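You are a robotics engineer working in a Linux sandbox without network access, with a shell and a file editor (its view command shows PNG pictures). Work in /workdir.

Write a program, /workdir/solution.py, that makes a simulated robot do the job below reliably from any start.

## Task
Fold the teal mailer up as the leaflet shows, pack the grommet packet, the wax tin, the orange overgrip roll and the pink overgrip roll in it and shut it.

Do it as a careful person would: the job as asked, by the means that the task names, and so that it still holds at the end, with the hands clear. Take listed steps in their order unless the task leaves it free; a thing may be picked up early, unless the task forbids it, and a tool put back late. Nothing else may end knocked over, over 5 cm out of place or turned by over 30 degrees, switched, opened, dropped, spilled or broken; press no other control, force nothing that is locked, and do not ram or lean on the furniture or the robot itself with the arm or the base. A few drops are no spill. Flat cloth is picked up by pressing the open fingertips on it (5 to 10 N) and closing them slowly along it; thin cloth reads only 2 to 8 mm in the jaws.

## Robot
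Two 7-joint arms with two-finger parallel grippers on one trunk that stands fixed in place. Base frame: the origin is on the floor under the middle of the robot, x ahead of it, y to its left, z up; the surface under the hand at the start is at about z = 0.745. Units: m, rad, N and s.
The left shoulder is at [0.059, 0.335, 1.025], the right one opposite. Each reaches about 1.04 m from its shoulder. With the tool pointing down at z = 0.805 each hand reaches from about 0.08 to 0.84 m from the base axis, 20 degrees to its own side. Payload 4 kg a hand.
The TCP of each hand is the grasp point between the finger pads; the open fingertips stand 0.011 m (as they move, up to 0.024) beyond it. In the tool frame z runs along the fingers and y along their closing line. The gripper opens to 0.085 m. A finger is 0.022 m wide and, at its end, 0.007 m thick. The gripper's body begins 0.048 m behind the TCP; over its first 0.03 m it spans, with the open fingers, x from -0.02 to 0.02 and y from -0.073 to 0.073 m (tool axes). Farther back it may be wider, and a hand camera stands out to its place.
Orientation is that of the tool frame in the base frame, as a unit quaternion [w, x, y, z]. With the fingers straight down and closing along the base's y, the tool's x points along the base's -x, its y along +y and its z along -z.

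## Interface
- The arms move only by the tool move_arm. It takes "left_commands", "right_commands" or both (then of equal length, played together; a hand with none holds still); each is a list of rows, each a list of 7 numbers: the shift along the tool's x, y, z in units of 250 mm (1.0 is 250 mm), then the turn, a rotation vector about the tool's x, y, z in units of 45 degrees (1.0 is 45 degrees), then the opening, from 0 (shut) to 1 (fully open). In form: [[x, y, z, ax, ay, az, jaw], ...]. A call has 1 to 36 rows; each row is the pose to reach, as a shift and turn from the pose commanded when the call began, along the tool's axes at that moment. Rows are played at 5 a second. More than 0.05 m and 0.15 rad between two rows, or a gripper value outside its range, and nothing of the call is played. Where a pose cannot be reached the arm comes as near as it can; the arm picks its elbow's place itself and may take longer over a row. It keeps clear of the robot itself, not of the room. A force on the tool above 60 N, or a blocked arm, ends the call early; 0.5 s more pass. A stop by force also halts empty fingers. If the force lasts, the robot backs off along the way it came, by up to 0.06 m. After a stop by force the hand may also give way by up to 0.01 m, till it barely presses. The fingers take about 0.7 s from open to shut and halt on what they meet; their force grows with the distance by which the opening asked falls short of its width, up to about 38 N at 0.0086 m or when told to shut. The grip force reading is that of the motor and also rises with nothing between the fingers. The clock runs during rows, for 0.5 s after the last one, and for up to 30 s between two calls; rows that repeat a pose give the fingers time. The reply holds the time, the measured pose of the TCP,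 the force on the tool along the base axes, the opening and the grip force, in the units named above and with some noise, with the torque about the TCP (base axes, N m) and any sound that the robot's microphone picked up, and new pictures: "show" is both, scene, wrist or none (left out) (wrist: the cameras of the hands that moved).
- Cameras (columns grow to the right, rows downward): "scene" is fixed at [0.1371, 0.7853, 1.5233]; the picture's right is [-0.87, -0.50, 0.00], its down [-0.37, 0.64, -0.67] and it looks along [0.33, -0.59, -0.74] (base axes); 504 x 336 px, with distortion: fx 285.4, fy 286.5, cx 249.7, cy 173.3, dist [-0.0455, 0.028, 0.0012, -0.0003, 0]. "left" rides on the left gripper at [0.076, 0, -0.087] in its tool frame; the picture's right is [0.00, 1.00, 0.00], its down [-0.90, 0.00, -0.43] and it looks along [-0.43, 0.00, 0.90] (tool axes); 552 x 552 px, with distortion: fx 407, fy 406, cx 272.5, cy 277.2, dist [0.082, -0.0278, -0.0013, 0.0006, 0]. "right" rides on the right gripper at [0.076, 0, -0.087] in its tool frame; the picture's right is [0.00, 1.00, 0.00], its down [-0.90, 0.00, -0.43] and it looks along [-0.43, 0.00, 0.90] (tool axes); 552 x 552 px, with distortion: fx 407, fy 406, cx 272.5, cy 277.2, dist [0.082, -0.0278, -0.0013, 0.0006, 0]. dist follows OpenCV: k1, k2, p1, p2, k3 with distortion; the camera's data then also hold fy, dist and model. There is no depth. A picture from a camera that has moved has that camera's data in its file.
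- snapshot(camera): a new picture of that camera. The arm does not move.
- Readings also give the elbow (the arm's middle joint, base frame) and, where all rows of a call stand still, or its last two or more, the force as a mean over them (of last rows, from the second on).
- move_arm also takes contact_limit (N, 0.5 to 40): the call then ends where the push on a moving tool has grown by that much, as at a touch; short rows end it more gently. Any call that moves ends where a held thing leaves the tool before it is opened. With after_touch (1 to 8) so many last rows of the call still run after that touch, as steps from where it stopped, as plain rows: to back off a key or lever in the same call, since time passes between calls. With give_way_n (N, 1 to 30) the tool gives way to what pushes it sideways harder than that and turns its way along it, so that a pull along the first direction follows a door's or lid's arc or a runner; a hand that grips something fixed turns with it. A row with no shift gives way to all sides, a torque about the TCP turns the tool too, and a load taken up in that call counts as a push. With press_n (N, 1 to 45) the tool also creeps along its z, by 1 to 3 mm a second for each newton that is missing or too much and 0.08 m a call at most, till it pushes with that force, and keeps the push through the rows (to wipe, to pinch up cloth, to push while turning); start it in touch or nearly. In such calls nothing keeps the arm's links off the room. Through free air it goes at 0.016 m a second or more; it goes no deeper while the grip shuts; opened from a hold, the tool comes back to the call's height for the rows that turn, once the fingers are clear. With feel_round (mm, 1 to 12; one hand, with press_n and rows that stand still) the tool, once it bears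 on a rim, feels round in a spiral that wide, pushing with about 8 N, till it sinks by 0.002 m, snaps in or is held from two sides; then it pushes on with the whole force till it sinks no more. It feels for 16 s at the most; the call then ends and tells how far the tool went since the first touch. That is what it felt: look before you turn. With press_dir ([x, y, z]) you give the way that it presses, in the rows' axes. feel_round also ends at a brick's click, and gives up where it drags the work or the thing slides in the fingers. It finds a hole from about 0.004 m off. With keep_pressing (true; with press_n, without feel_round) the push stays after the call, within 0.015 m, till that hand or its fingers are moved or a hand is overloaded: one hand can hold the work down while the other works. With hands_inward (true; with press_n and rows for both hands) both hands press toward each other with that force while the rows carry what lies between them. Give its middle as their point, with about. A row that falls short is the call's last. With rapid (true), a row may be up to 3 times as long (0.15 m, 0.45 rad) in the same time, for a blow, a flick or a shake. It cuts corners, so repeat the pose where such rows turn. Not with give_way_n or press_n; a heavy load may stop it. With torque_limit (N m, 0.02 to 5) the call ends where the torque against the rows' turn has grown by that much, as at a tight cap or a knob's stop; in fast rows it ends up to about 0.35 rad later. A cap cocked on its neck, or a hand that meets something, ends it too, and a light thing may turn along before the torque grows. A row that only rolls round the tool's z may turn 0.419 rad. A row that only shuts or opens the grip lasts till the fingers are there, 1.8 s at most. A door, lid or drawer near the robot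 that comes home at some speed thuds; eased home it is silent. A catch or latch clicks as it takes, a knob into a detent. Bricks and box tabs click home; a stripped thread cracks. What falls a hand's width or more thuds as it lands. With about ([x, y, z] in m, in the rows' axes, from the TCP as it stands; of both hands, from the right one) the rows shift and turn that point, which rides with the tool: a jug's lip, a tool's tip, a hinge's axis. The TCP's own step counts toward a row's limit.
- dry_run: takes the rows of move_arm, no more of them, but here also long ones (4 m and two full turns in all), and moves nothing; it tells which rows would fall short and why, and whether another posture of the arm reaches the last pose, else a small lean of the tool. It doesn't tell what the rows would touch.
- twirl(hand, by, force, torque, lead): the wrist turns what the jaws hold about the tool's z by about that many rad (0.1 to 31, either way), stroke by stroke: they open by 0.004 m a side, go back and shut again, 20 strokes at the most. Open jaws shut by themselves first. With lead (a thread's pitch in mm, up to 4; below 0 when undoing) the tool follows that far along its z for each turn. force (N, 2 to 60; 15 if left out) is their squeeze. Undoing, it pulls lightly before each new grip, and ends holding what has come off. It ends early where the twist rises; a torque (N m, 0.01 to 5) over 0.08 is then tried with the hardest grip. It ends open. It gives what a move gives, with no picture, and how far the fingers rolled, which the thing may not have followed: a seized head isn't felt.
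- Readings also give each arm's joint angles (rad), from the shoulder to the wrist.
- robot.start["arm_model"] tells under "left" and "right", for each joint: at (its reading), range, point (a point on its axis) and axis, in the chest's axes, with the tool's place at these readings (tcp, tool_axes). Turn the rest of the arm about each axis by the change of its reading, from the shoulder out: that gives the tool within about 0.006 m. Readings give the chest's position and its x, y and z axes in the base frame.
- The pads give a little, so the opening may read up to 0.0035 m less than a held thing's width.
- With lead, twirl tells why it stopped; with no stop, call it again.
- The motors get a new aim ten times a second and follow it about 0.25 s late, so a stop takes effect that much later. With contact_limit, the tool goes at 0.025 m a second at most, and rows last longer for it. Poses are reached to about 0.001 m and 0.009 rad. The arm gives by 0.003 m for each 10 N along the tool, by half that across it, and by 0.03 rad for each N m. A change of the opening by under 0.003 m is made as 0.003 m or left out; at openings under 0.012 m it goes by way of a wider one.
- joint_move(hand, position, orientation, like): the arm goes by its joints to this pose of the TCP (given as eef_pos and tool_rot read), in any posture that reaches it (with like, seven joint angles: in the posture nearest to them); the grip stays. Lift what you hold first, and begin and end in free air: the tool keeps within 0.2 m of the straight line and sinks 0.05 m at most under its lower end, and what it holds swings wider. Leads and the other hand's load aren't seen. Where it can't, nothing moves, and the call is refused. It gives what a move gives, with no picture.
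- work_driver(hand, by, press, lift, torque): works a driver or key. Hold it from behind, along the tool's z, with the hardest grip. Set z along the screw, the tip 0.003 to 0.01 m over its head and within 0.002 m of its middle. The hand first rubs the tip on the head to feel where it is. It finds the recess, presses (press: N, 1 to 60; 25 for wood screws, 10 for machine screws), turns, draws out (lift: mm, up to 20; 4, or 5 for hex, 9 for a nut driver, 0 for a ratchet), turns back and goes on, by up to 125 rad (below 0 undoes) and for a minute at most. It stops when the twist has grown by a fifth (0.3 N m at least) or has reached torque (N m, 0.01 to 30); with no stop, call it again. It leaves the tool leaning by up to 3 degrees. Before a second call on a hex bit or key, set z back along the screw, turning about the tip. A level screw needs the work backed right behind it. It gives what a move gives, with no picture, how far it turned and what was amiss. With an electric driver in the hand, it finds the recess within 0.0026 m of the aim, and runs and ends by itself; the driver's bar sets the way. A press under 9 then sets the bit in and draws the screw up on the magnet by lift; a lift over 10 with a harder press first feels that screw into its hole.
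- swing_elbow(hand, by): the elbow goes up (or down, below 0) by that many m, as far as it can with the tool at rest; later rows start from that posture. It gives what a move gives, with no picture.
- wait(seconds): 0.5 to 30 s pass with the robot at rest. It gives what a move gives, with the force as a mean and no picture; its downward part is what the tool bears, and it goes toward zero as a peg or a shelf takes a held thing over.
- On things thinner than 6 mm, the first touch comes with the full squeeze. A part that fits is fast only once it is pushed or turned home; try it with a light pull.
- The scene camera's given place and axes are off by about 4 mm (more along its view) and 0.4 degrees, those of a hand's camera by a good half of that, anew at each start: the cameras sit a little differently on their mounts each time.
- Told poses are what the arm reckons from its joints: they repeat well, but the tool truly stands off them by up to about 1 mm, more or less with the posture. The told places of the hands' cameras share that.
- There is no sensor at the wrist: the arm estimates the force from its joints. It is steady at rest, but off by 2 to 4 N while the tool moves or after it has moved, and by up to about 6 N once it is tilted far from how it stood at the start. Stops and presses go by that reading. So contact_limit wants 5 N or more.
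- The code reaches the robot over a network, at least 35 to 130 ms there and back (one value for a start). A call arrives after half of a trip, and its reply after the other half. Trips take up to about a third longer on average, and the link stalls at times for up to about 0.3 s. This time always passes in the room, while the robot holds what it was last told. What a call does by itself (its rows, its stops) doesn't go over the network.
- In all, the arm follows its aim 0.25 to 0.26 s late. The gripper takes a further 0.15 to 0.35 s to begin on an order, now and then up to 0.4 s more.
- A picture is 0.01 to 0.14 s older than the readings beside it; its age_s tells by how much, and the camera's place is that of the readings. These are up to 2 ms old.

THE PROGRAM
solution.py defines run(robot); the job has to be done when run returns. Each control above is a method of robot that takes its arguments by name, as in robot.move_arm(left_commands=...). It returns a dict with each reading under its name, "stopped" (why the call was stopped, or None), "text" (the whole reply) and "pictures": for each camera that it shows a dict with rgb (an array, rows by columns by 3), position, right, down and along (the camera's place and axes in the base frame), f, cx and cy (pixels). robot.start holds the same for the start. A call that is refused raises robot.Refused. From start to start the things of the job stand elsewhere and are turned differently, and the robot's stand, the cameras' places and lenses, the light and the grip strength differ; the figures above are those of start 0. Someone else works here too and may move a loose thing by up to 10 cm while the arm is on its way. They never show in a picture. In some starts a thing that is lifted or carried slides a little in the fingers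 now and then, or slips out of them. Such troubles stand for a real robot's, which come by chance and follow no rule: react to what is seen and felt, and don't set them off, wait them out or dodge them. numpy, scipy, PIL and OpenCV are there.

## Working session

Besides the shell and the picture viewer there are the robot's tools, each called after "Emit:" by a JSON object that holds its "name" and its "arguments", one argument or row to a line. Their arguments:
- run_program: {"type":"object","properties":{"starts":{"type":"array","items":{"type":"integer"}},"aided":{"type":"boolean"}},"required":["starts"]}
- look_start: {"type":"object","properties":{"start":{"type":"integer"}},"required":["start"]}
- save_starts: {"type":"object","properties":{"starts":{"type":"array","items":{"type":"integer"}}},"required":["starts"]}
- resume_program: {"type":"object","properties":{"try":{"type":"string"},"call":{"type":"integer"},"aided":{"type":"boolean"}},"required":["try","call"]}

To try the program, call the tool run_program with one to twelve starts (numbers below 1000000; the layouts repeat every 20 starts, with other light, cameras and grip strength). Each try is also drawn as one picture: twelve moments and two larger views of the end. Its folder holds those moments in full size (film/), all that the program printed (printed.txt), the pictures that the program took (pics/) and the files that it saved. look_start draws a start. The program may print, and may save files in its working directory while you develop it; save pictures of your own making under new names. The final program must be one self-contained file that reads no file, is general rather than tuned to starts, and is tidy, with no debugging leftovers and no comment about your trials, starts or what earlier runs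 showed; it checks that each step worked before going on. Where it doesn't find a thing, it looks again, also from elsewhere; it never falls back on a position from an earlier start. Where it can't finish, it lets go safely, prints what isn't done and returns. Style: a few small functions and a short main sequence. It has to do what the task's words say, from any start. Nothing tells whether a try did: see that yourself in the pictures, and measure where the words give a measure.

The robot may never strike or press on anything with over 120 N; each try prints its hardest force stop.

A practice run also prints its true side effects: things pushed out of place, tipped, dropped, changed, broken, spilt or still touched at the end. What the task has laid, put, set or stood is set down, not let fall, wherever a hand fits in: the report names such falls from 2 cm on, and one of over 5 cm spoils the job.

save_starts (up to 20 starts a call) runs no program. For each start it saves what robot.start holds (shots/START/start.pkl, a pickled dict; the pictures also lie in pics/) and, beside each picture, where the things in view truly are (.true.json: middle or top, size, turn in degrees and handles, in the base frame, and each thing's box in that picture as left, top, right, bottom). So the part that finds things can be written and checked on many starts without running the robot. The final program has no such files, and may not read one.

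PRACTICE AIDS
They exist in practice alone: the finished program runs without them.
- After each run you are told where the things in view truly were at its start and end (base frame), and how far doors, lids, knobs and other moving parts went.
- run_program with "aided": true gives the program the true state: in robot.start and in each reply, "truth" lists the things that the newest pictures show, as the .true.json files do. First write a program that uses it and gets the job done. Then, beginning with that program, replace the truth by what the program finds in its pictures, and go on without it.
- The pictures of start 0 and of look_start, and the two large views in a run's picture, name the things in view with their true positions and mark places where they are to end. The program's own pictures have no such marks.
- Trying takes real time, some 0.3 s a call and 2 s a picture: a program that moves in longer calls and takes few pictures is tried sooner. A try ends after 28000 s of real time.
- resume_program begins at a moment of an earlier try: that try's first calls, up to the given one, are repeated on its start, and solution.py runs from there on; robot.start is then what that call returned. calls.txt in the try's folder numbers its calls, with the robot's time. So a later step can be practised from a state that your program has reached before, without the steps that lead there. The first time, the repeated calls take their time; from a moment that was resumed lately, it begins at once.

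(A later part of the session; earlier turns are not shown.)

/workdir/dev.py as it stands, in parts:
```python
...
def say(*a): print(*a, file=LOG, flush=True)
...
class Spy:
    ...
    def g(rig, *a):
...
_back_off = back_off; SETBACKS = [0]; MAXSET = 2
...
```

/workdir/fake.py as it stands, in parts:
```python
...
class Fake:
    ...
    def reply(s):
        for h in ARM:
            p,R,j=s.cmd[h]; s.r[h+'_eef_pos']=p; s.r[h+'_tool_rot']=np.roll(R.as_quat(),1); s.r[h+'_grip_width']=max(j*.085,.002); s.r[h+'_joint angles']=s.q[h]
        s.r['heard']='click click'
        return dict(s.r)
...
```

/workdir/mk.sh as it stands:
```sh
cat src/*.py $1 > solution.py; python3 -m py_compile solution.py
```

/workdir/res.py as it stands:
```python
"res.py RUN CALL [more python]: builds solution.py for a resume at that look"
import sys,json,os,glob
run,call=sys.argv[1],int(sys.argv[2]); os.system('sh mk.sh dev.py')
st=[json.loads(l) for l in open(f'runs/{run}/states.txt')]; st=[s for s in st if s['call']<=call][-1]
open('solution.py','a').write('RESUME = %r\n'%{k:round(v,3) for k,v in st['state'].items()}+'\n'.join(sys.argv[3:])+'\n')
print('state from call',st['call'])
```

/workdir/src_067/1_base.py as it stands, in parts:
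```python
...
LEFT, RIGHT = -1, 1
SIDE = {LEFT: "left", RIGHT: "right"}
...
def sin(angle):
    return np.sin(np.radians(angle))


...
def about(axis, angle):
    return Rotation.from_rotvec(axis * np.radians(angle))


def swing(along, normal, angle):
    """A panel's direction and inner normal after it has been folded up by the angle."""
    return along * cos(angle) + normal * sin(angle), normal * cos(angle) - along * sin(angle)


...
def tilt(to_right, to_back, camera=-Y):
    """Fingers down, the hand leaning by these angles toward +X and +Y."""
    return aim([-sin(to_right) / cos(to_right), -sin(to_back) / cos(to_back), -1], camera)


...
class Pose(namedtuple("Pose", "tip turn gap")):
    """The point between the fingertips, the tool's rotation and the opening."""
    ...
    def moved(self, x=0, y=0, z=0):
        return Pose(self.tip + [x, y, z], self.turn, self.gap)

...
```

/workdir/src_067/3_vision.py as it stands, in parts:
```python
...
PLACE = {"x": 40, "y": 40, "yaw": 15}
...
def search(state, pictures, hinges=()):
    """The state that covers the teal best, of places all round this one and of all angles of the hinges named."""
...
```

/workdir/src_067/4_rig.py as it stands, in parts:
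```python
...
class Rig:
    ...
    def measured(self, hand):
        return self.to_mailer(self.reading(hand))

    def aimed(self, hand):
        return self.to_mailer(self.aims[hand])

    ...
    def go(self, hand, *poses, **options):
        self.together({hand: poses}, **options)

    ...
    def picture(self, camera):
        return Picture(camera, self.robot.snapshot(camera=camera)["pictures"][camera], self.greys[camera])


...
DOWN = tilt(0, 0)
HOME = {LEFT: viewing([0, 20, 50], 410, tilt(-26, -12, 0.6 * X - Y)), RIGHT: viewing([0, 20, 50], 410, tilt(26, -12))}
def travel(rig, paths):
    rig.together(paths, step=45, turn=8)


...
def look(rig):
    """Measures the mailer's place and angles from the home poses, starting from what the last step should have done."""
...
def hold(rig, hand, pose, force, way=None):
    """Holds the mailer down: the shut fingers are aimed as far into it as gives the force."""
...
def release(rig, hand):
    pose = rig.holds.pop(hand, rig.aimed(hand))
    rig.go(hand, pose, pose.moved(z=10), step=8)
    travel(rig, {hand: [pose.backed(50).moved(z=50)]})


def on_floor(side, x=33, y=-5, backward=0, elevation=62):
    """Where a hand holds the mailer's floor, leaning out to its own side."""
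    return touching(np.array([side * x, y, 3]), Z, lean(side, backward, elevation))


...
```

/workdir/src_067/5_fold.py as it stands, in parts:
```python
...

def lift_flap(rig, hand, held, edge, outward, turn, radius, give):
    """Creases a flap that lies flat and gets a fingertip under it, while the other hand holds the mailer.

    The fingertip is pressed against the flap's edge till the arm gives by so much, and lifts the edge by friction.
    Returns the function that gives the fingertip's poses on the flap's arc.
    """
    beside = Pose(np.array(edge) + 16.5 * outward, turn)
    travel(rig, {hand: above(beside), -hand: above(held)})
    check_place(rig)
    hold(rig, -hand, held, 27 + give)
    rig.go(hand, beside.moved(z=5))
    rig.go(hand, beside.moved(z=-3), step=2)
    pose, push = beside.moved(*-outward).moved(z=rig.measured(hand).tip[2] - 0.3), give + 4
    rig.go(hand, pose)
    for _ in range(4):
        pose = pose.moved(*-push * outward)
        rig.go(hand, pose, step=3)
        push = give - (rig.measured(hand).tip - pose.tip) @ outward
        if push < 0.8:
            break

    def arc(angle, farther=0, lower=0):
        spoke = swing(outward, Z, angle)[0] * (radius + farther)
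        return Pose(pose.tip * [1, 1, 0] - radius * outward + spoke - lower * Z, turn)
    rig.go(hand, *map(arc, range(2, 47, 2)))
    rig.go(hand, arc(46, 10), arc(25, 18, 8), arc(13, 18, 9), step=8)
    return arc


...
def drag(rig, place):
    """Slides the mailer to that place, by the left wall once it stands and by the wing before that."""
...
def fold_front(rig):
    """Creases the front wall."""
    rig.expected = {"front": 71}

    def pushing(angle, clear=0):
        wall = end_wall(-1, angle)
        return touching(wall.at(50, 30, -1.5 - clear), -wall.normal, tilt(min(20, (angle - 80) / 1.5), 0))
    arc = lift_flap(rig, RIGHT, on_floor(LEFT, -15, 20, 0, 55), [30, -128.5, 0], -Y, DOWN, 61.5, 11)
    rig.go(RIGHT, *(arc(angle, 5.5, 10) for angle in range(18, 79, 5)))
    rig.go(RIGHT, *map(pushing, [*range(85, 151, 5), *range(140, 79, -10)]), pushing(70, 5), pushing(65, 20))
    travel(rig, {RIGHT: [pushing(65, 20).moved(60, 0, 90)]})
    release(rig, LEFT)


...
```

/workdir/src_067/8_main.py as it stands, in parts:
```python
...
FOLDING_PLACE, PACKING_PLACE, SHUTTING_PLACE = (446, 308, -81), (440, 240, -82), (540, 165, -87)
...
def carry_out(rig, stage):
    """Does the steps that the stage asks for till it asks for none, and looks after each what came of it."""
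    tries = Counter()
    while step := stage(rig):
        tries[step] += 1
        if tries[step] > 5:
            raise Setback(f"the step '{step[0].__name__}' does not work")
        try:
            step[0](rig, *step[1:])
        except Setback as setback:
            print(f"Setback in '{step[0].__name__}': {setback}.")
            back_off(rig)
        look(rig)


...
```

```bash
cd /workdir && cat > t14.py <<'E'
import sys,glob,re
for run in sys.argv[1:]:
  for d in sorted(glob.glob(f'runs/{run}*')):
    L=open(d+'/log.txt').read().split('\n'); L=[re.sub(r' q\[[^]]*\]','',l) for l in L]
    for i,l in enumerate(L):
        if re.match(r'#\d+ lift_flap:\d+ Lhold.*R\[ *[23]\d +-14\d +[3-8]\]',l):
            j=i; out=[]
            while 'lift_flap' in L[j]: 
                m=re.search(r'F\[([^]]*)\] R\[([^]]*)\] d\[([^]]*)\] g\d+ F\[([^]]*)\]',L[j]); out.append((m[1].split(),m[2].split(),m[3].split(),m[4].split(),'stopped' in L[j])); j+=1
            k=j
            while not L[k].startswith('==look'): k+=1
            F=re.search(r' F=(\d+)',L[k].split('|')[0])
            n=len(out)-(1 if out[-1][4] else 2)
            print(d[5:8],d[14:].ljust(4),l.split()[0].ljust(5),'hold',out[0][0][2],'touch dz',out[1][2][2],'| z',out[2][1][2],'Fz',out[2][3][2],'| push',' '.join('y%s d%s F%s'%(o[1][1],o[2][1],o[3][1]) for o in out[3:n]),'| arc d',out[n][2][1],'STOP' if out[n][4] else '','F=',F and F[1])
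E
python3 t14.py 063 067 068; grep -h "^==survey" runs/068_start109/log.txt | cut -c1-200;  grep -h "^==look" runs/068_start109/log.txt | head -8 | cut -c1-200
```

```text
063 1    #82   hold 36 touch dz 2.7 | z 0 Fz 2 | push y-141 d-11.7 F-14 | arc d -8.8  F= 68
063 11   #82   hold 34 touch dz 3.6 | z 1 Fz 3 | push y-139 d-9.7 F-14 y-139 d-10.9 F-15 | arc d -8.4  F= 68
063 2    #82   hold 37 touch dz 3. | z 0 Fz 1 | push y-139 d-9.8 F-12 y-139 d-10.9 F-14 | arc d -0.2  F= None
063 2    #106  hold 38 touch dz 3. | z 0 Fz 1 | push y-140 d-10.8 F-13 | arc d -7.  F= 68
063 3    #82   hold 36 touch dz 3.6 | z 0 Fz 2 | push y-140 d-10.6 F-13 | arc d -8.3  F= 68
==survey #17 t=17 cpu=1.2 TRUE x=361 y=220 yaw=-90 | ERR x+0.9 y+0.2 yaw-0.0
==look #40 t=54 cpu=0.4 TRUE x=361 y=220 yaw=-90 | ERR x+1.5 y-0.4 yaw-0.0 lW+36.9
==look #61 t=97 cpu=0.4 TRUE x=365 y=207 yaw=-82 L=1 lbe=-1 lW=6 | ERR x+1.0 y-0.4 yaw+0.4 B+62.0
==look #74 t=116 cpu=0.4 TRUE x=445 y=309 yaw=-81 B=61 L=1 lbe=-1 lW=6 rbe=-1 | ERR x+1.8 y-1.1 yaw+0.2
==look #97 t=156 cpu=0.4 TRUE x=448 y=309 yaw=-81 B=61 L=1 lbe=-1 lW=6 rbe=-1 | ERR x+1.4 y-0.3 yaw+0.3
==look #120 t=196 cpu=0.4 TRUE x=450 y=310 yaw=-81 B=60 lbe=-1 lW=6 rbe=-1 | ERR x+1.4 y-0.7 yaw+0.4
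==look #143 t=236 cpu=0.4 TRUE x=452 y=311 yaw=-80 B=60 lbe=-1 lW=6 rbe=-1 rO=1 | ERR x+1.8 y-0.9 yaw-0.4
==look #166 t=267 cpu=0.4 TRUE x=456 y=312 yaw=-80 B=59 F=3 lbe=-1 lW=6 rbe=-1 rO=1 | ERR x+1.4 y-0.7 yaw-0.1
==look #190 t=309 cpu=0.4 TRUE x=459 y=313 yaw=-80 B=58 F=68 lbe=-1 lfe=-1 lW=5 rbe=-1 rfe=-1 | ERR x+1.4 y-0.5 yaw-0.1Traceback (most recent call last):
  File "/workdir/t14.py", line 14, in <module>
    print(d[5:8],d[14:].ljust(4),l.split()[0].ljust(5),'hold',out[0][0][2],'touch dz',out[1][2][2],'| z',out[2][1][2],'Fz',out[2][3][2],'| push',' '.join('y%s d%s F%s'%(o[1][1],o[2][1],o[3][1]) for o in out[3:n]),'| arc d',out[n][2][1],'STOP' if out[n][4] else '','F=',F and F[1])
                                                                                      ~~~^^^
IndexError: list index out of range
```

```bash
cd /workdir && sed -i "s/            k=j$/            k=j\n            if len(out)<5: print(d,'short'); continue/" t14.py && python3 t14.py 058 063 067 068
```

```text
058 0    #82   hold 36 touch dz 3. | z 0 Fz 1 | push y-138 d-9.2 F-13 y-138 d-11. F-16 | arc d 0.6  F= None
058 0    #106  hold 35 touch dz 2.8 | z 0 Fz 1 | push y-138 d-9.3 F-12 y-138 d-10.9 F-14 | arc d -5.6  F= 68
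058 1    #82   hold 34 touch dz 2.9 | z 0 Fz 0 | push y-139 d-10.3 F-13 | arc d -0.1  F= None
058 1    #105  hold 35 touch dz 3. | z 0 Fz 0 | push y-141 d-11.8 F-13 | arc d -0.9  F= None
runs/058_start1 short
058 1    #128  hold 35 touch dz 2.9 | z 0 Fz 1 | push y-140 d-11. F-13 | arc d -0.6  F= None
058 1    #152  hold 37 touch dz 2.7 | z 0 Fz 4 | push y-140 d-10.9 F-16 | arc d -7.6  F= 68
058 2    #82   hold 37 touch dz 3.1 | z 0 Fz 0 | push y-139 d-10.1 F-12 y-139 d-11. F-13 | arc d -0.6  F= None
058 2    #106  hold 39 touch dz 3.2 | z 0 Fz 2 | push y-139 d-10.4 F-16 | arc d -5.8  F= 68
runs/058_start2 short
058 3    #82   hold 35 touch dz 3.3 | z 0 Fz 0 | push y-139 d-10.3 F-12 | arc d 0.2  F= None
058 3    #105  hold 34 touch dz 3.3 | z 0 Fz 0 | push y-140 d-11.1 F-13 | arc d -8.5  F= 68
runs/058_start3 short
058 4    #82   hold 34 touch dz 2.7 | z 0 Fz -1 | push y-140 d-11.2 F-10 | arc d -0.7  F= None
058 4    #105  hold 33 touch dz 2.8 | z 0 Fz 3 | push y-139 d-9.8 F-10 y-139 d-10.9 F-10 | arc d -7.9  F= 68
058 5    #82   hold 38 touch dz 3.4 | z 0 Fz 0 | push y-141 d-11.7 F-15 | arc d -9.4  F= 68
058 6    #82   hold 34 touch dz 3.2 | z 0 Fz 1 | push y-141 d-11.7 F-14 | arc d -9.1  F= 68
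runs/058_start6 short
058 8    #82   hold 36 touch dz 3.1 | z 0 Fz 1 | push y-140 d-11. F-11 | arc d -8.6  F= 68
063 1    #82   hold 36 touch dz 2.7 | z 0 Fz 2 | push y-141 d-11.7 F-14 | arc d -8.8  F= 68
063 11   #82   hold 34 touch dz 3.6 | z 1 Fz 3 | push y-139 d-9.7 F-14 y-139 d-10.9 F-15 | arc d -8.4  F= 68
063 2    #82   hold 37 touch dz 3. | z 0 Fz 1 | push y-139 d-9.8 F-12 y-139 d-10.9 F-14 | arc d -0.2  F= None
063 2    #106  hold 38 touch dz 3. | z 0 Fz 1 | push y-140 d-10.8 F-13 | arc d -7.  F= 68
063 3    #82   hold 36 touch dz 3.6 | z 0 Fz 2 | push y-140 d-10.6 F-13 | arc d -8.3  F= 68
runs/063_start3 short
runs/063_start5 short
063 5    #104  hold 38 touch dz 3.4 | z 1 Fz 0 | push y-141 d-11.5 F-15 | arc d -8.5  F= 68
063 6    #83   hold 39 touch dz 3.4 | z 0 Fz 0 | push y-141 d-12. F-15 | arc d -9.9  F= 68
063 7    #82   hold 36 touch dz 2.8 | z 0 Fz 0 | push y-139 d-10. F-12 y-139 d-10.8 F-13 | arc d -8.1  F= 67
063 9    #82   hold 38 touch dz 3.1 | z 0 Fz 0 | push y-138 d-9.4 F-13 y-138 d-11. F-14 | arc d -5.6  F= 68
067 10   #83   hold 39 touch dz 3. | z 0 Fz 0 | push y-139 d-10.4 F-12 | arc d -9.4  F= 68
067 12   #83   hold 35 touch dz 2.7 | z 0 Fz 3 | push y-140 d-10.7 F-14 | arc d -6.4  F= 68
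runs/067_start12 short
067 14   #82   hold 36 touch dz 3.3 | z 0 Fz 2 | push y-139 d-9.8 F-11 y-139 d-10.9 F-13 | arc d -9.  F= 68
runs/067_start14 short
067 15   #82   hold 36 touch dz 3.5 | z 0 Fz 0 | push y-140 d-10.8 F-13 | arc d -9.3  F= 68
067 16   #82   hold 37 touch dz 3.5 | z 0 Fz 0 | push y-140 d-11.2 F-15 | arc d -8.8  F= 68
067 3    #82   hold 34 touch dz 3.2 | z 0 Fz 1 | push y-140 d-10.5 F-13 | arc d -0.2  F= None
runs/067_start3 short
067 3    #105  hold 34 touch dz 3.3 | z 0 Fz 2 | push y-140 d-10.7 F-14 | arc d -5.  F= 68
067 5    #82   hold 36 touch dz 3.3 | z 0 Fz 1 | push y-141 d-11.9 F-15 | arc d -9.5  F= 68
067 7    #82   hold 35 touch dz 2.7 | z 0 Fz 1 | push y-139 d-10.1 F-11 y-139 d-10.9 F-12 | arc d -8.  F= 68
068 100  #82   hold 37 touch dz 2.6 | z -1 Fz 3 | push y-140 d-10.9 F-13 | arc d -0.8  F= None
068 100  #105  hold 39 touch dz 2.6 | z 0 Fz 4 | push y-140 d-10.6 F-13 | arc d -3.9  F= 68
068 101  #82   hold 35 touch dz 3.1 | z 0 Fz 3 | push y-140 d-11.3 F-13 | arc d -9.2  F= 68
068 102  #83   hold 35 touch dz 3.4 | z 0 Fz 4 | push y-139 d-10.3 F-13 | arc d -10.2  F= 68
068 104  #82   hold 37 touch dz 2.8 | z 0 Fz 0 | push y-139 d-10.4 F-11 | arc d -8.3  F= 68
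068 106  #82   hold 36 touch dz 2.7 | z 0 Fz 0 | push y-140 d-11.4 F-15 | arc d -9.3  F= 68
068 108  #82   hold 35 touch dz 2.3 | z -1 Fz 2 | push y-140 d-10.9 F-13 | arc d -8.2  F= 68
068 109  #82   hold 34 touch dz 3.7 | z 0 Fz 0 | push y-140 d-10.9 F-11 | arc d -0.5  F= None
068 109  #105  hold 34 touch dz 3.4 | z 0 Fz 0 | push y-141 d-12. F-14 | arc d -0.2  F= None
068 109  #128  hold 36 touch dz 3.4 | z 0 Fz 2 | push y-140 d-10.7 F-13 | arc d 0.5  F= None
runs/068_start109 short
068 109  #151  hold 37 touch dz 3.5 | z 0 Fz 2 | push y-141 d-11.9 F-12 | arc d -28.6 STOP F= 3
068 109  #174  hold 36 touch dz 3.3 | z 0 Fz 1 | push y-139 d-9.7 F-12 y-139 d-10.9 F-12 | arc d -6.2  F= 68
068 111  #83   hold 33 touch dz 3. | z 0 Fz 0 | push y-141 d-11.6 F-13 | arc d -8.6  F= 68
068 113  #82   hold 38 touch dz 2.5 | z 0 Fz 2 | push y-140 d-11.2 F-14 | arc d -8.4  F= 68
068 117  #82   hold 37 touch dz 2.6 | z 0 Fz 3 | push y-141 d-12.1 F-16 | arc d -8.  F= 68
068 118  #82   hold 38 touch dz 2.8 | z 0 Fz 0 | push y-140 d-10.8 F-13 | arc d -24.8 STOP F= None
068 118  #106  hold 35 touch dz 3.1 | z 0 Fz 1 | push y-139 d-10.4 F-13 | arc d -8.2  F= 68
068 119  #83   hold 36 touch dz 2.4 | z -1 Fz 3 | push y-140 d-10.9 F-13 | arc d -26.4 STOP F= 1
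068 119  #107  hold 39 touch dz 2.4 | z -1 Fz 4 | push y-140 d-10.8 F-13 | arc d -7.4  F= 68
```

```bash
cd /workdir && cat > exp_front.py <<'E'
def probe(rig, name, give=11, force=38, way=None, turn=DOWN, gap=0, lift=-0.3, top=12, rows=6, x=30, reach=16.5, low=0, held=None, corner=None):
    hand, outward, radius = RIGHT, -Y, 61.5
    held = held or on_floor(LEFT, -15, 20, 0, 55)
    beside = Pose(np.array([x, -128.5, low]) + reach * outward, turn, gap)
    travel(rig, {hand: [beside.moved(z=35)], -hand: [held.moved(z=35)]})
    hold(rig, -hand, held, force, way)
    rig.go(hand, beside.moved(z=5))
    rig.go(hand, beside.moved(z=-3), step=2)
    z0 = rig.measured(hand).tip[2]
    pose, push = beside.moved(*-outward).moved(z=z0 - low + lift), give + 4
    rig.go(hand, pose)
    for _ in range(4):
        pose = pose.moved(*-push * outward)
        rig.go(hand, pose, step=3)
        push = give - (rig.measured(hand).tip - pose.tip) @ outward
        if push < 0.8:
            break
    def arc(angle):
        return Pose(pose.tip * [1, 1, 0] - radius * outward + swing(outward, Z, angle)[0] * radius + low * Z, turn, gap)
    def state(tag):
        rig.picture('scene'); m = rig.measured(hand); f = about(Z, -rig.state['yaw']).apply(rig.reply['right_ft_force'])
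        return '%s F=%.1f z=%.1f slip=%.1f give=%.1f N=%.0f,%.0f x=%.0f' % (tag, TRUTH['front'], m.tip[2] - z0, m.tip[2] - z0 - 61.5 * sin(TRUTH['front']), (m.tip - rig.aimed(hand).tip) @ outward, -f[1], f[2], TRUTH['x'])
    out = [state('start')]
    rig.go(hand, *map(arc, np.linspace(0, top, rows + 1)[1:])); out.append(state('up'))
    rig.go(hand, *[arc(top)] * 10); out.append(state('wait'))
    rig.go(hand, arc(top).moved(y=-give - 8), step=6); rig.go(hand, beside.moved(z=35))
    release(rig, -hand)
    say('@@', name.ljust(10), ' | '.join(out))
    rig.state |= {k: TRUTH[k] + ERR[k] for k in PLACE}; rig.picture('scene'); rig.state |= {k: TRUTH[k] + ERR[k] for k in PLACE}
ERR = {}
def fold_front(rig):
    rig.picture('scene'); ERR.update({k: rig.state[k] - TRUTH[k] for k in PLACE})
    for name, kw in PROBES:
        try: probe(rig, name, **kw)
        except Setback as e: say('@@', name, 'setback', str(e)[:80]); _back_off(rig)
    raise SystemExit
E
cat > p1.py <<'E'
W=[0,-0.35,-1]
PROBES=[('base',{}),('low',dict(lift=-2)),('way',dict(way=W)),('give15',dict(way=W,give=15)),('fast',dict(rows=2)),
 ('pad',dict(turn=tilt(0,-5,X),gap=85,reach=-42.5+5.5,low=3.7)),('back',dict(turn=tilt(0,0,X),reach=12)),('lean-15',dict(turn=tilt(0,-15),low=2.85)),('base',{})]
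E
python3 res.py 068_start109 74 "$(cat exp_front.py p1.py)"; python3 -c "import solution"
```

```text
state from call 74
```

Emit:
{"name": "resume_program", "arguments": {
  "try": "068_start109",
  "call": 74,
  "aided": true
}}

```text
start 109: the program ran to its end; ended at 293 s after 155 calls; force stops 0; side effects: none; picture: runs/069_start109/film.png
truly, at the start (base frame, m): teal mailer middle [0.361, 0.22, 0.746], turned -90.0 degrees; grommet packet middle [0.417, -0.265, 0.765], turned -158.0 degrees; teal mailer inside top [0.365, 0.22, 0.748], turned -90.0 degrees; wax tin middle [0.337, -0.292, 0.764], turned -162.0 degrees; orange overgrip roll middle [0.385, -0.17, 0.767], turned -162.0 degrees; pink overgrip roll middle [0.305, -0.197, 0.767], turned -142.0 degrees; order board middle [0.362, -0.233, 0.749], turned -162.0 degrees; red scrap tray middle [0.491, -0.475, 0.759], turned -90.0 degrees; teal mailer back wall middle [0.459, 0.22, 0.746], turned to -0.0 degrees (shut 90.0, open 0.0); teal mailer right back ear middle [0.458, 0.09, 0.746], turned to 0.0 degrees (shut 90.0, open 0.0); teal mailer right outer wall middle [0.361, 0.085, 0.746], turned to 0.0 degrees (shut 90.0, open 0.0); teal mailer right wall top middle [0.361, 0.05, 0.746], turned to 0.0 degrees (shut 90.0, open 0.0); teal mailer lid middle [0.555, 0.22, 0.746], turned to 0.0 degrees (shut 90.0, open 0.0); teal mailer right lid wing middle [0.557, 0.105, 0.746], turned to 0.0 degrees (shut 90.0, open 0.0); teal mailer right inner wall middle [0.361, 0.016, 0.746], turned to 0.0 degrees (shut 90.0, open 0.0); teal mailer front wall middle [0.263, 0.22, 0.746], turned to 0.0 degrees (shut 90.0, open 0.0)
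truly, at the end (base frame, m): teal mailer middle [0.456, 0.313, 0.746], turned -81.0 degrees; grommet packet middle [0.417, -0.265, 0.765], turned -158.0 degrees; teal mailer inside top [0.46, 0.314, 0.748], turned -81.0 degrees; wax tin middle [0.337, -0.292, 0.764], turned -162.0 degrees; orange overgrip roll middle [0.385, -0.17, 0.767], turned -162.0 degrees; pink overgrip roll middle [0.305, -0.197, 0.767], turned -142.0 degrees; teal mailer front wall middle [0.36, 0.297, 0.747], turned to 0.3 degrees (shut 90.0, open 0.0); teal mailer back wall middle [0.538, 0.326, 0.773], turned to 58.2 degrees (shut 90.0, open 0.0); teal mailer lid middle [0.588, 0.334, 0.856], turned to 0.5 degrees (shut 90.0, open 0.0); teal mailer right front ear middle [0.382, 0.169, 0.747], turned to 0.4 degrees (shut 90.0, open 0.0); teal mailer left lid wing middle [0.569, 0.448, 0.858], turned to 5.5 degrees (shut 90.0, open 0.0); teal mailer left back ear middle [0.517, 0.454, 0.772], turned to -1.1 degrees (shut 90.0, open 0.0); teal mailer left outer wall middle [0.435, 0.446, 0.747], turned to 0.1 degrees (shut 90.0, open 0.0); teal mailer left front ear middle [0.34, 0.426, 0.747], turned to 0.6 degrees (shut 90.0, open 0.0); teal mailer tuck flap middle [0.636, 0.342, 0.935], turned to 0.1 degrees (shut 90.0, open 0.0); teal mailer right lid wing middle [0.607, 0.22, 0.857], turned to 0.3 degrees (shut 90.0, open 0.0)
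truly, parts that move: teal mailer back wall turns from 90 (shut) to 0 (open) degrees: -0 at the start, -0.1 to 93.9 on the way, 58.2 at the end; teal mailer right back ear turns from 90 (shut) to 0 (open) degrees: 0 at the start, -1.2 to 0.1 on the way, -1.1 at the end; teal mailer right outer wall turns from 90 (shut) to 0 (open) degrees: 0 at the start, 0 to 0.8 on the way, 0.6 at the end; teal mailer right wall top turns from 90 (shut) to 0 (open) degrees: 0 at the start, -0.1 to 0 on the way, -0.1 at the end; teal mailer lid turns from 90 (shut) to 0 (open) degrees: 0 at the start, 0 to 5.2 on the way, 0.5 at the end; teal mailer right lid wing turns from 90 (shut) to 0 (open) degrees: 0 at the start, 0 to 0.3 on the way, 0.3 at the end; teal mailer right inner wall turns from 90 (shut) to 0 (open) degrees: 0 at the start, 0 to 0 on the way, -0 at the end; teal mailer front wall turns from 90 (shut) to 0 (open) degrees: 0 at the start, 0 to 8.9 on the way, 0.3 at the end
```

```bash
cd /workdir && d=$(ls -d runs/* | tail -1); echo $d; grep "^@@" $d/log.txt
```

```text
runs/069_start109
@@ base       start F=0.0 z=0.2 slip=0.2 give=10.4 N=13,3 x=447 | up F=8.9 z=9.8 slip=0.3 give=10.9 N=11,-0 x=447 | wait F=8.9 z=9.7 slip=0.2 give=10.7 N=11,-0 x=447
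@@ low        start F=-0.0 z=0.4 slip=0.4 give=10.9 N=13,6 x=450 | up F=8.3 z=9.3 slip=0.4 give=11.1 N=10,-1 x=450 | wait F=8.3 z=9.3 slip=0.4 give=10.9 N=11,-1 x=450
@@ way        start F=-0.0 z=0.1 slip=0.1 give=12.3 N=16,6 x=450 | up F=8.1 z=9.0 slip=0.3 give=12.9 N=14,-0 x=450 | wait F=8.1 z=9.1 slip=0.4 give=12.6 N=14,-0 x=450
@@ give15     start F=-0.0 z=0.3 slip=0.3 give=15.8 N=20,7 x=451 | up F=7.4 z=8.2 slip=0.3 give=15.4 N=17,-0 x=452 | wait F=7.5 z=8.6 slip=0.6 give=15.1 N=17,-0 x=452
@@ fast       start F=-0.0 z=0.3 slip=0.3 give=10.7 N=13,6 x=454 | up F=7.5 z=8.4 slip=0.4 give=10.7 N=13,0 x=454 | wait F=7.6 z=8.5 slip=0.4 give=10.5 N=12,0 x=454
@@ pad setback a pose was out of reach
@@ back setback a pose was out of reach
@@ lean-15    start F=-0.0 z=3.0 slip=3.0 give=1.0 N=3,7 x=454 | up F=0.0 z=12.5 slip=12.5 give=-0.4 N=1,1 x=454 | wait F=0.0 z=12.0 slip=12.0 give=-0.4 N=1,1 x=454
@@ base       start F=-0.0 z=0.4 slip=0.4 give=10.5 N=14,6 x=456 | up F=8.2 z=9.2 slip=0.4 give=10.2 N=13,-1 x=456 | wait F=8.3 z=9.3 slip=0.4 give=9.9 N=13,-1 x=457
```

```bash
cd /workdir && python3 - <<'E'
s=open('exp_front.py').read()
s=s.replace("""    rig.go(hand, *[arc(top)] * 10); out.append(state('wait'))
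""","""    for top in more: rig.go(hand, arc(top)); out.append('\\n@@       ' + state(top))
""").replace("corner=None","more=()")
open('exp_front.py','w').write(s)
E
cat > p1.py <<'E'
W=[0,-0.35,-1]
PROBES=[('base',dict(top=14,rows=7)),('base',dict(top=16,rows=8)),('base',dict(top=16,rows=8)),('base',dict(more=range(14,36,2)))]
E
python3 res.py 068_start109 74 "$(cat exp_front.py p1.py)"; python3 -c "import solution"
```

```text
state from call 74
```

Emit:
{"name": "resume_program", "arguments": {
  "try": "068_start109",
  "call": 74,
  "aided": true
}}

```text
start 109: the program ran to its end; ended at 203 s after 74 calls; force stops 2, the hardest at 60 N; side effects: none; picture: runs/070_start109/film.png
truly, at the start (base frame, m): teal mailer middle [0.361, 0.22, 0.746], turned -90.0 degrees; grommet packet middle [0.417, -0.265, 0.765], turned -158.0 degrees; teal mailer inside top [0.365, 0.22, 0.748], turned -90.0 degrees; wax tin middle [0.337, -0.292, 0.764], turned -162.0 degrees; orange overgrip roll middle [0.385, -0.17, 0.767], turned -162.0 degrees; pink overgrip roll middle [0.305, -0.197, 0.767], turned -142.0 degrees; order board middle [0.362, -0.233, 0.749], turned -162.0 degrees; red scrap tray middle [0.491, -0.475, 0.759], turned -90.0 degrees; teal mailer back wall middle [0.459, 0.22, 0.746], turned to -0.0 degrees (shut 90.0, open 0.0); teal mailer right back ear middle [0.458, 0.09, 0.746], turned to 0.0 degrees (shut 90.0, open 0.0); teal mailer right outer wall middle [0.361, 0.085, 0.746], turned to 0.0 degrees (shut 90.0, open 0.0); teal mailer right wall top middle [0.361, 0.05, 0.746], turned to 0.0 degrees (shut 90.0, open 0.0); teal mailer lid middle [0.555, 0.22, 0.746], turned to 0.0 degrees (shut 90.0, open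 0.0); teal mailer right lid wing middle [0.557, 0.105, 0.746], turned to 0.0 degrees (shut 90.0, open 0.0); teal mailer right inner wall middle [0.361, 0.016, 0.746], turned to 0.0 degrees (shut 90.0, open 0.0); teal mailer front wall middle [0.263, 0.22, 0.746], turned to 0.0 degrees (shut 90.0, open 0.0)
truly, at the end (base frame, m): teal mailer middle [0.458, 0.313, 0.746], turned -80.0 degrees; grommet packet middle [0.417, -0.265, 0.765], turned -158.0 degrees; teal mailer inside top [0.462, 0.314, 0.748], turned -80.0 degrees; wax tin middle [0.337, -0.292, 0.764], turned -162.0 degrees; orange overgrip roll middle [0.385, -0.17, 0.767], turned -162.0 degrees; pink overgrip roll middle [0.305, -0.197, 0.767], turned -142.0 degrees; teal mailer lid middle [0.591, 0.337, 0.854], turned to 0.3 degrees (shut 90.0, open 0.0); teal mailer left lid wing middle [0.57, 0.45, 0.857], turned to 5.5 degrees (shut 90.0, open 0.0); teal mailer back wall middle [0.54, 0.328, 0.773], turned to 57.3 degrees (shut 90.0, open 0.0); teal mailer left back ear middle [0.518, 0.456, 0.772], turned to -1.1 degrees (shut 90.0, open 0.0); teal mailer tuck flap middle [0.64, 0.345, 0.933], turned to 0.1 degrees (shut 90.0, open 0.0); teal mailer left outer wall middle [0.435, 0.446, 0.747], turned to 0.7 degrees (shut 90.0, open 0.0); teal mailer front wall middle [0.361, 0.297, 0.747], turned to 0.4 degrees (shut 90.0, open 0.0); teal mailer left wall top middle [0.429, 0.481, 0.747], turned to -0.1 degrees (shut 90.0, open 0.0); teal mailer right front ear middle [0.385, 0.169, 0.747], turned to 0.4 degrees (shut 90.0, open 0.0); teal mailer right lid wing middle [0.612, 0.223, 0.856], turned to 0.3 degrees (shut 90.0, open 0.0)
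truly, parts that move: teal mailer back wall turns from 90 (shut) to 0 (open) degrees: -0 at the start, -0 to 61 on the way, 57.3 at the end; teal mailer right back ear turns from 90 (shut) to 0 (open) degrees: 0 at the start, -1.2 to 0 on the way, -1.1 at the end; teal mailer right outer wall turns from 90 (shut) to 0 (open) degrees: 0 at the start, 0 to 0.6 on the way, 0.3 at the end; teal mailer right wall top turns from 90 (shut) to 0 (open) degrees: 0 at the start, -0.1 to 0 on the way, -0.1 at the end; teal mailer lid turns from 90 (shut) to 0 (open) degrees: 0 at the start, 0 to 1 on the way, 0.3 at the end; teal mailer right lid wing turns from 90 (shut) to 0 (open) degrees: 0 at the start, 0 to 0.3 on the way, 0.3 at the end; teal mailer right inner wall turns from 90 (shut) to 0 (open) degrees: 0 at the start, 0 to 0 on the way, -0 at the end; teal mailer front wall turns from 90 (shut) to 0 (open) degrees: 0 at the start, 0 to 12.6 on the way, 0.4 at the end
```

```bash
cd /workdir && d=$(ls -d runs/* | tail -1); echo $d; grep "^@@" $d/log.txt
```

```text
runs/070_start109
@@ base setback stopped in row 3 (left hand): the force on the tool passed its limit at 60 N (th
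@@ base       start F=1.0 z=0.3 slip=-0.8 give=11.0 N=13,6 x=450 | up F=12.6 z=13.2 slip=-0.2 give=10.6 N=11,-1 x=451
@@ base       start F=-0.0 z=0.8 slip=0.8 give=10.3 N=13,5 x=453 | up F=11.5 z=13.3 slip=1.0 give=10.9 N=12,-2 x=453
@@ base setback stopped in row 6 (left hand): the force on the tool passed its limit at 60 N (th
```

```bash
cd /workdir && python3 - <<'E'
s=open('exp_front.py').read()
s=s.replace("    out = [state('start')]\n","    out = []; x0 = TRUTH['x']\n")
s=s.replace("""    say('@@', name.ljust(10), ' | '.join(out))
    rig.state |= {k: TRUTH[k] + ERR[k] for k in PLACE}; rig.picture('scene'); rig.state |= {k: TRUTH[k] + ERR[k] for k in PLACE}
""","""    say('@@', name.ljust(10), ' | '.join(out), 'dx %.0f' % (TRUTH['x'] - x0))
""")
s=s.replace("""_back_off(rig)
""","""_back_off(rig); rig.picture('scene')
        rig.state |= {k: TRUTH[k] + ERR[k] for k in PLACE}
        if abs(rig.state['x'] - 446) > 14: travel(rig, {h: [HOME[h]] for h in SIDE}); drag(rig, FOLDING_PLACE); look(rig)
""").replace("top=12, rows=6","top=14, rows=7")
open('exp_front.py','w').write(s)
E
cat > p1.py <<'E'
W=[0,-0.35,-1]
PROBES=[('base',{}),('way',dict(way=W)),('light',dict(way=W,force=28,give=9)),('steep',dict(way=W,held=on_floor(LEFT,-15,20,0,72)))]*9
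E
python3 res.py 068_start109 74 "$(cat exp_front.py p1.py)"; python3 -c "import solution"
```

```text
state from call 74
```

Emit:
{"name": "resume_program", "arguments": {
  "try": "068_start109",
  "call": 74,
  "aided": true
}}

```text
start 109: the program ran to its end; ended at 774 s after 536 calls; force stops 0; side effects: none; picture: runs/071_start109/film.png
truly, at the start (base frame, m): teal mailer middle [0.361, 0.22, 0.746], turned -90.0 degrees; grommet packet middle [0.417, -0.265, 0.765], turned -158.0 degrees; teal mailer inside top [0.365, 0.22, 0.748], turned -90.0 degrees; wax tin middle [0.337, -0.292, 0.764], turned -162.0 degrees; orange overgrip roll middle [0.385, -0.17, 0.767], turned -162.0 degrees; pink overgrip roll middle [0.305, -0.197, 0.767], turned -142.0 degrees; order board middle [0.362, -0.233, 0.749], turned -162.0 degrees; red scrap tray middle [0.491, -0.475, 0.759], turned -90.0 degrees; teal mailer back wall middle [0.459, 0.22, 0.746], turned to -0.0 degrees (shut 90.0, open 0.0); teal mailer right back ear middle [0.458, 0.09, 0.746], turned to 0.0 degrees (shut 90.0, open 0.0); teal mailer right outer wall middle [0.361, 0.085, 0.746], turned to 0.0 degrees (shut 90.0, open 0.0); teal mailer right wall top middle [0.361, 0.05, 0.746], turned to 0.0 degrees (shut 90.0, open 0.0); teal mailer lid middle [0.555, 0.22, 0.746], turned to 0.0 degrees (shut 90.0, open 0.0); teal mailer right lid wing middle [0.557, 0.105, 0.746], turned to 0.0 degrees (shut 90.0, open 0.0); teal mailer right inner wall middle [0.361, 0.016, 0.746], turned to 0.0 degrees (shut 90.0, open 0.0); teal mailer front wall middle [0.263, 0.22, 0.746], turned to 0.0 degrees (shut 90.0, open 0.0)
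truly, at the end (base frame, m): teal mailer middle [0.449, 0.31, 0.746], turned -80.0 degrees; grommet packet middle [0.417, -0.265, 0.765], turned -158.0 degrees; teal mailer inside top [0.453, 0.311, 0.748], turned -80.0 degrees; wax tin middle [0.337, -0.292, 0.764], turned -162.0 degrees; orange overgrip roll middle [0.385, -0.17, 0.767], turned -162.0 degrees; pink overgrip roll middle [0.305, -0.197, 0.767], turned -142.0 degrees; teal mailer front wall middle [0.353, 0.293, 0.747], turned to 0.0 degrees (shut 90.0, open 0.0); teal mailer lid middle [0.581, 0.333, 0.855], turned to 0.4 degrees (shut 90.0, open 0.0); teal mailer back wall middle [0.531, 0.325, 0.773], turned to 58.1 degrees (shut 90.0, open 0.0); teal mailer right front ear middle [0.376, 0.166, 0.747], turned to 0.3 degrees (shut 90.0, open 0.0); teal mailer left lid wing middle [0.56, 0.447, 0.858], turned to 4.7 degrees (shut 90.0, open 0.0); teal mailer right lid wing middle [0.601, 0.22, 0.857], turned to 0.2 degrees (shut 90.0, open 0.0); teal mailer left back ear middle [0.508, 0.452, 0.772], turned to -0.8 degrees (shut 90.0, open 0.0); teal mailer tuck flap middle [0.628, 0.342, 0.935], turned to 0.1 degrees (shut 90.0, open 0.0); teal mailer left front ear middle [0.331, 0.421, 0.747], turned to 0.4 degrees (shut 90.0, open 0.0); teal mailer right back ear middle [0.553, 0.197, 0.772], turned to -0.8 degrees (shut 90.0, open 0.0)
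truly, parts that move: teal mailer back wall turns from 90 (shut) to 0 (open) degrees: -0 at the start, -0 to 61 on the way, 58.1 at the end; teal mailer right back ear turns from 90 (shut) to 0 (open) degrees: 0 at the start, -1.2 to 0 on the way, -0.8 at the end; teal mailer right outer wall turns from 90 (shut) to 0 (open) degrees: 0 at the start, 0 to 0.7 on the way, 0.4 at the end; teal mailer right wall top turns from 90 (shut) to 0 (open) degrees: 0 at the start, -0.1 to 0 on the way, -0.1 at the end; teal mailer lid turns from 90 (shut) to 0 (open) degrees: 0 at the start, 0 to 2.6 on the way, 0.4 at the end; teal mailer right lid wing turns from 90 (shut) to 0 (open) degrees: 0 at the start, 0 to 0.3 on the way, 0.2 at the end; teal mailer right inner wall turns from 90 (shut) to 0 (open) degrees: 0 at the start, -0.1 to 0 on the way, -0.1 at the end; teal mailer front wall turns from 90 (shut) to 0 (open) degrees: 0 at the start, 0 to 10.4 on the way, 0 at the end
```

```bash
cd /workdir && d=$(ls -d runs/* | tail -1); echo $d; grep "^@@" $d/log.txt | sort -s -k2,2 | cut -c1-90
```

```text
runs/071_start109
@@ base       up F=9.8 z=10.9 slip=0.4 give=10.7 N=11,-1 x=447 dx 2
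@@ base       up F=9.0 z=10.0 slip=0.4 give=11.4 N=11,-1 x=449 dx 2
@@ base       up F=9.5 z=10.0 slip=-0.1 give=11.7 N=12,-2 x=450 dx 1
@@ base       up F=10.4 z=11.4 slip=0.3 give=11.3 N=11,-1 x=452 dx 1
@@ base       up F=9.9 z=11.3 slip=0.7 give=11.0 N=11,-1 x=455 dx 2
@@ base       up F=9.9 z=10.9 slip=0.3 give=11.4 N=12,-1 x=458 dx 2
@@ base       up F=10.2 z=11.2 slip=0.3 give=11.9 N=13,-2 x=445 dx 1
@@ base       up F=9.6 z=10.9 slip=0.7 give=11.4 N=12,-1 x=447 dx 2
@@ base       up F=10.0 z=10.8 slip=0.1 give=11.3 N=12,0 x=449 dx 2
@@ light      up F=10.0 z=11.1 slip=0.4 give=10.9 N=11,-1 x=447 dx 0
@@ light      up F=8.8 z=9.9 slip=0.5 give=11.1 N=11,-0 x=449 dx 0
@@ light      up F=9.5 z=10.5 slip=0.4 give=10.7 N=11,-1 x=450 dx 0
@@ light      up F=10.3 z=11.0 slip=0.0 give=10.8 N=10,-0 x=452 dx 0
@@ light      up F=10.1 z=11.1 slip=0.3 give=10.8 N=11,-1 x=455 dx 0
@@ light      up F=9.5 z=10.7 slip=0.6 give=11.3 N=12,-0 x=458 dx 0
@@ light      up F=9.3 z=10.6 slip=0.7 give=11.1 N=12,-2 x=445 dx 0
@@ light      up F=10.0 z=10.7 slip=0.0 give=10.2 N=10,-1 x=447 dx 1
@@ light      up F=9.0 z=10.1 slip=0.5 give=11.4 N=11,-0 x=449 dx 0
@@ steep      up F=10.2 z=11.3 slip=0.4 give=12.6 N=13,-1 x=447 dx 0
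@@ steep      up F=9.2 z=10.2 slip=0.4 give=13.0 N=14,-0 x=449 dx 0
@@ steep      up F=9.2 z=10.4 slip=0.6 give=12.7 N=14,-0 x=451 dx 1
@@ steep      up F=9.7 z=10.9 slip=0.5 give=12.4 N=13,-1 x=453 dx 1
@@ steep      up F=9.6 z=10.8 slip=0.6 give=12.7 N=14,-0 x=456 dx 1
@@ steep      up F=9.0 z=10.2 slip=0.6 give=12.6 N=13,-1 x=459 dx 1
@@ steep      up F=9.7 z=10.9 slip=0.5 give=12.6 N=14,-0 x=445 dx 0
@@ steep      up F=8.6 z=9.8 slip=0.6 give=13.4 N=15,-1 x=447 dx 0
@@ steep      up F=9.0 z=10.0 slip=0.4 give=13.3 N=14,-1 x=449 dx 0
@@ way        up F=9.4 z=10.5 slip=0.5 give=13.2 N=13,-2 x=447 dx 0
@@ way        up F=9.6 z=10.8 slip=0.6 give=13.3 N=14,-0 x=449 dx 0
@@ way        up F=9.3 z=10.4 slip=0.5 give=12.6 N=13,-0 x=450 dx 0
@@ way        up F=9.8 z=10.8 slip=0.3 give=12.7 N=14,-1 x=452 dx 0
@@ way        up F=9.7 z=10.8 slip=0.4 give=13.3 N=15,-0 x=455 dx 0
@@ way        up F=9.4 z=10.6 slip=0.6 give=13.4 N=16,-1 x=458 dx 0
@@ way        up F=9.5 z=10.6 slip=0.5 give=13.2 N=14,-0 x=445 dx 0
@@ way        up F=9.2 z=10.3 slip=0.5 give=13.5 N=15,-0 x=446 dx -1
@@ way        up F=8.8 z=9.6 slip=0.2 give=13.6 N=16,0 x=449 dx 0
```

```bash
cd /workdir && cat > steps.py <<'E'
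import sys,glob,re
from collections import Counter
names={'lift_wing':'W','fold_back':'B','drag':'d','fold_front':'F','fold_ears':'E','stand_side':'S','raise_side':'R','pick_up':'p','fold_lid':'L','tuck_in':'T','reopen_lid':'O','press_lid':'P','back_off':'!'}
for run in sys.argv[1:]:
  for d in sorted(glob.glob(f'runs/{run}*')):
    seq='';cur=''
    for l in open(d+'/log.txt'):
        m=re.match(r'#\d+ (\w+):',l)
        if m and m[1] in names and (names[m[1]] not in cur): cur+=names[m[1]]
        if m and m[1]=='pick_up' and re.search(r' g[45]\d ',l) and False: cur+='.'
        if l.startswith('==look'): seq+=cur+' '; cur=''
    print(d[5:].ljust(14),seq)
E
python3 steps.py 067 068; grep -h "stopped in" runs/06[78]*/log.txt | grep -v "as much as" | sed -E 's/^#[0-9]+ ([a-z_]+:[0-9]+).*stopped in row [0-9]+/\1/' | cut -c1-90 | sort | uniq -c
```

```text
067_start10    W B d F E E S S R d R d p p p p d L T P 
067_start12    W B d F E E S S R d R d p p! p p p d L T P 
067_start14    W B d F E E S S R d R d p p p p d L T P 
067_start15    W B d F E E S S R d R d p p p p d L T P 
067_start16    W B d F E E S S R R d p p p p d L T P 
067_start3     W B d F F E E S S R R d p p p p d L T P 
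067_start5     W B d F E E S S R R d p p p p d L T P 
067_start7     W B d F E E S S R R d p p p p d L T P 
068_start100   W B d F F E E S S R R d p p p p d L T P 
068_start101   W B d F E E S S R R d p p p p d L T P 
068_start102   W B d F E E S S R R d p p p! p p d L T P 
068_start104   W B d F E E S S R R d p p p p d L T P 
068_start106   W B d F E E S S R R d p! p! p p p p d L T P 
068_start108   W B d F E E S S R d R d p p p p d L T P 
068_start109   W B d F F F ! F d E E S S R R d p p p p d L T P 
068_start111   W B d F E E S S R R d p p p! p p d L T P 
068_start113   W B d F E E S S R R d p p p p d L T P 
068_start117   W B d F E E S S R R d p p p p d L T P 
068_start118   W B d ! F E E S S R R d p p p p d L T P 
068_start119   W B d ! F E E S S R R d p p! p p p d L T P 
      3 lift_flap:669 (left hand): the force on the tool passed its limit at 60 N (the readings ar
      1 put_in:1022 (right hand): the held thing left the tool; the commanded pose is now the meas
```

```bash
cd /workdir && python3 - <<'E'
import re
p='src/5_fold.py'; s=open(p).read()
s=s.replace("def lift_flap(rig, hand, held, edge, outward, turn, radius, give):","def lift_flap(rig, hand, held, edge, outward, turn, radius, give, way=None):")
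s=s.replace("hold(rig, -hand, held, 27 + give)","hold(rig, -hand, held, min(27 + give, 37), way)")
s=s.replace("[30, -128.5, 0], -Y, DOWN, 61.5, 11)","[30, -128.5, 0], -Y, DOWN, 61.5, 14, [-0.1, -0.38, -1])")
open(p,'w').write(s)
p='src/8_main.py'; s=open(p).read()
s=s.replace("tries[step] > 5","tries[step] > 7")
open(p,'w').write(s)
p='src/7_close.py'; s=open(p).read()
open(p,'w').write(s.rstrip('\n')+'\n\n\n')
E
sed -n '/^def hold/,/^def release/p' src/4_rig.py | head -5; for f in src/*.py; do tail -c 3 $f | xxd | head -1; done
sh mk.sh dev.py; echo "MAXSET=8; SHOW={'tuck_in'}" >> solution.py; python3 -c "import solution"
```

```text
def hold(rig, hand, pose, force, way=None):
    """Holds the mailer down: the shut fingers are aimed as far into it as gives the force."""
    rig.go(hand, pose.moved(z=12), pose.moved(z=7), pose.moved(z=2))
    free, depth = rig.push_up(hand), 9
    way = unit(-0.25 * pose.turn.apply(Z) * [1, 1, 0] - Z if way is None else way)
bash: xxd: command not found
bash: xxd: command not found
bash: xxd: command not found
bash: xxd: command not found
bash: xxd: command not found
bash: xxd: command not found
bash: xxd: command not found
bash: xxd: command not found
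```

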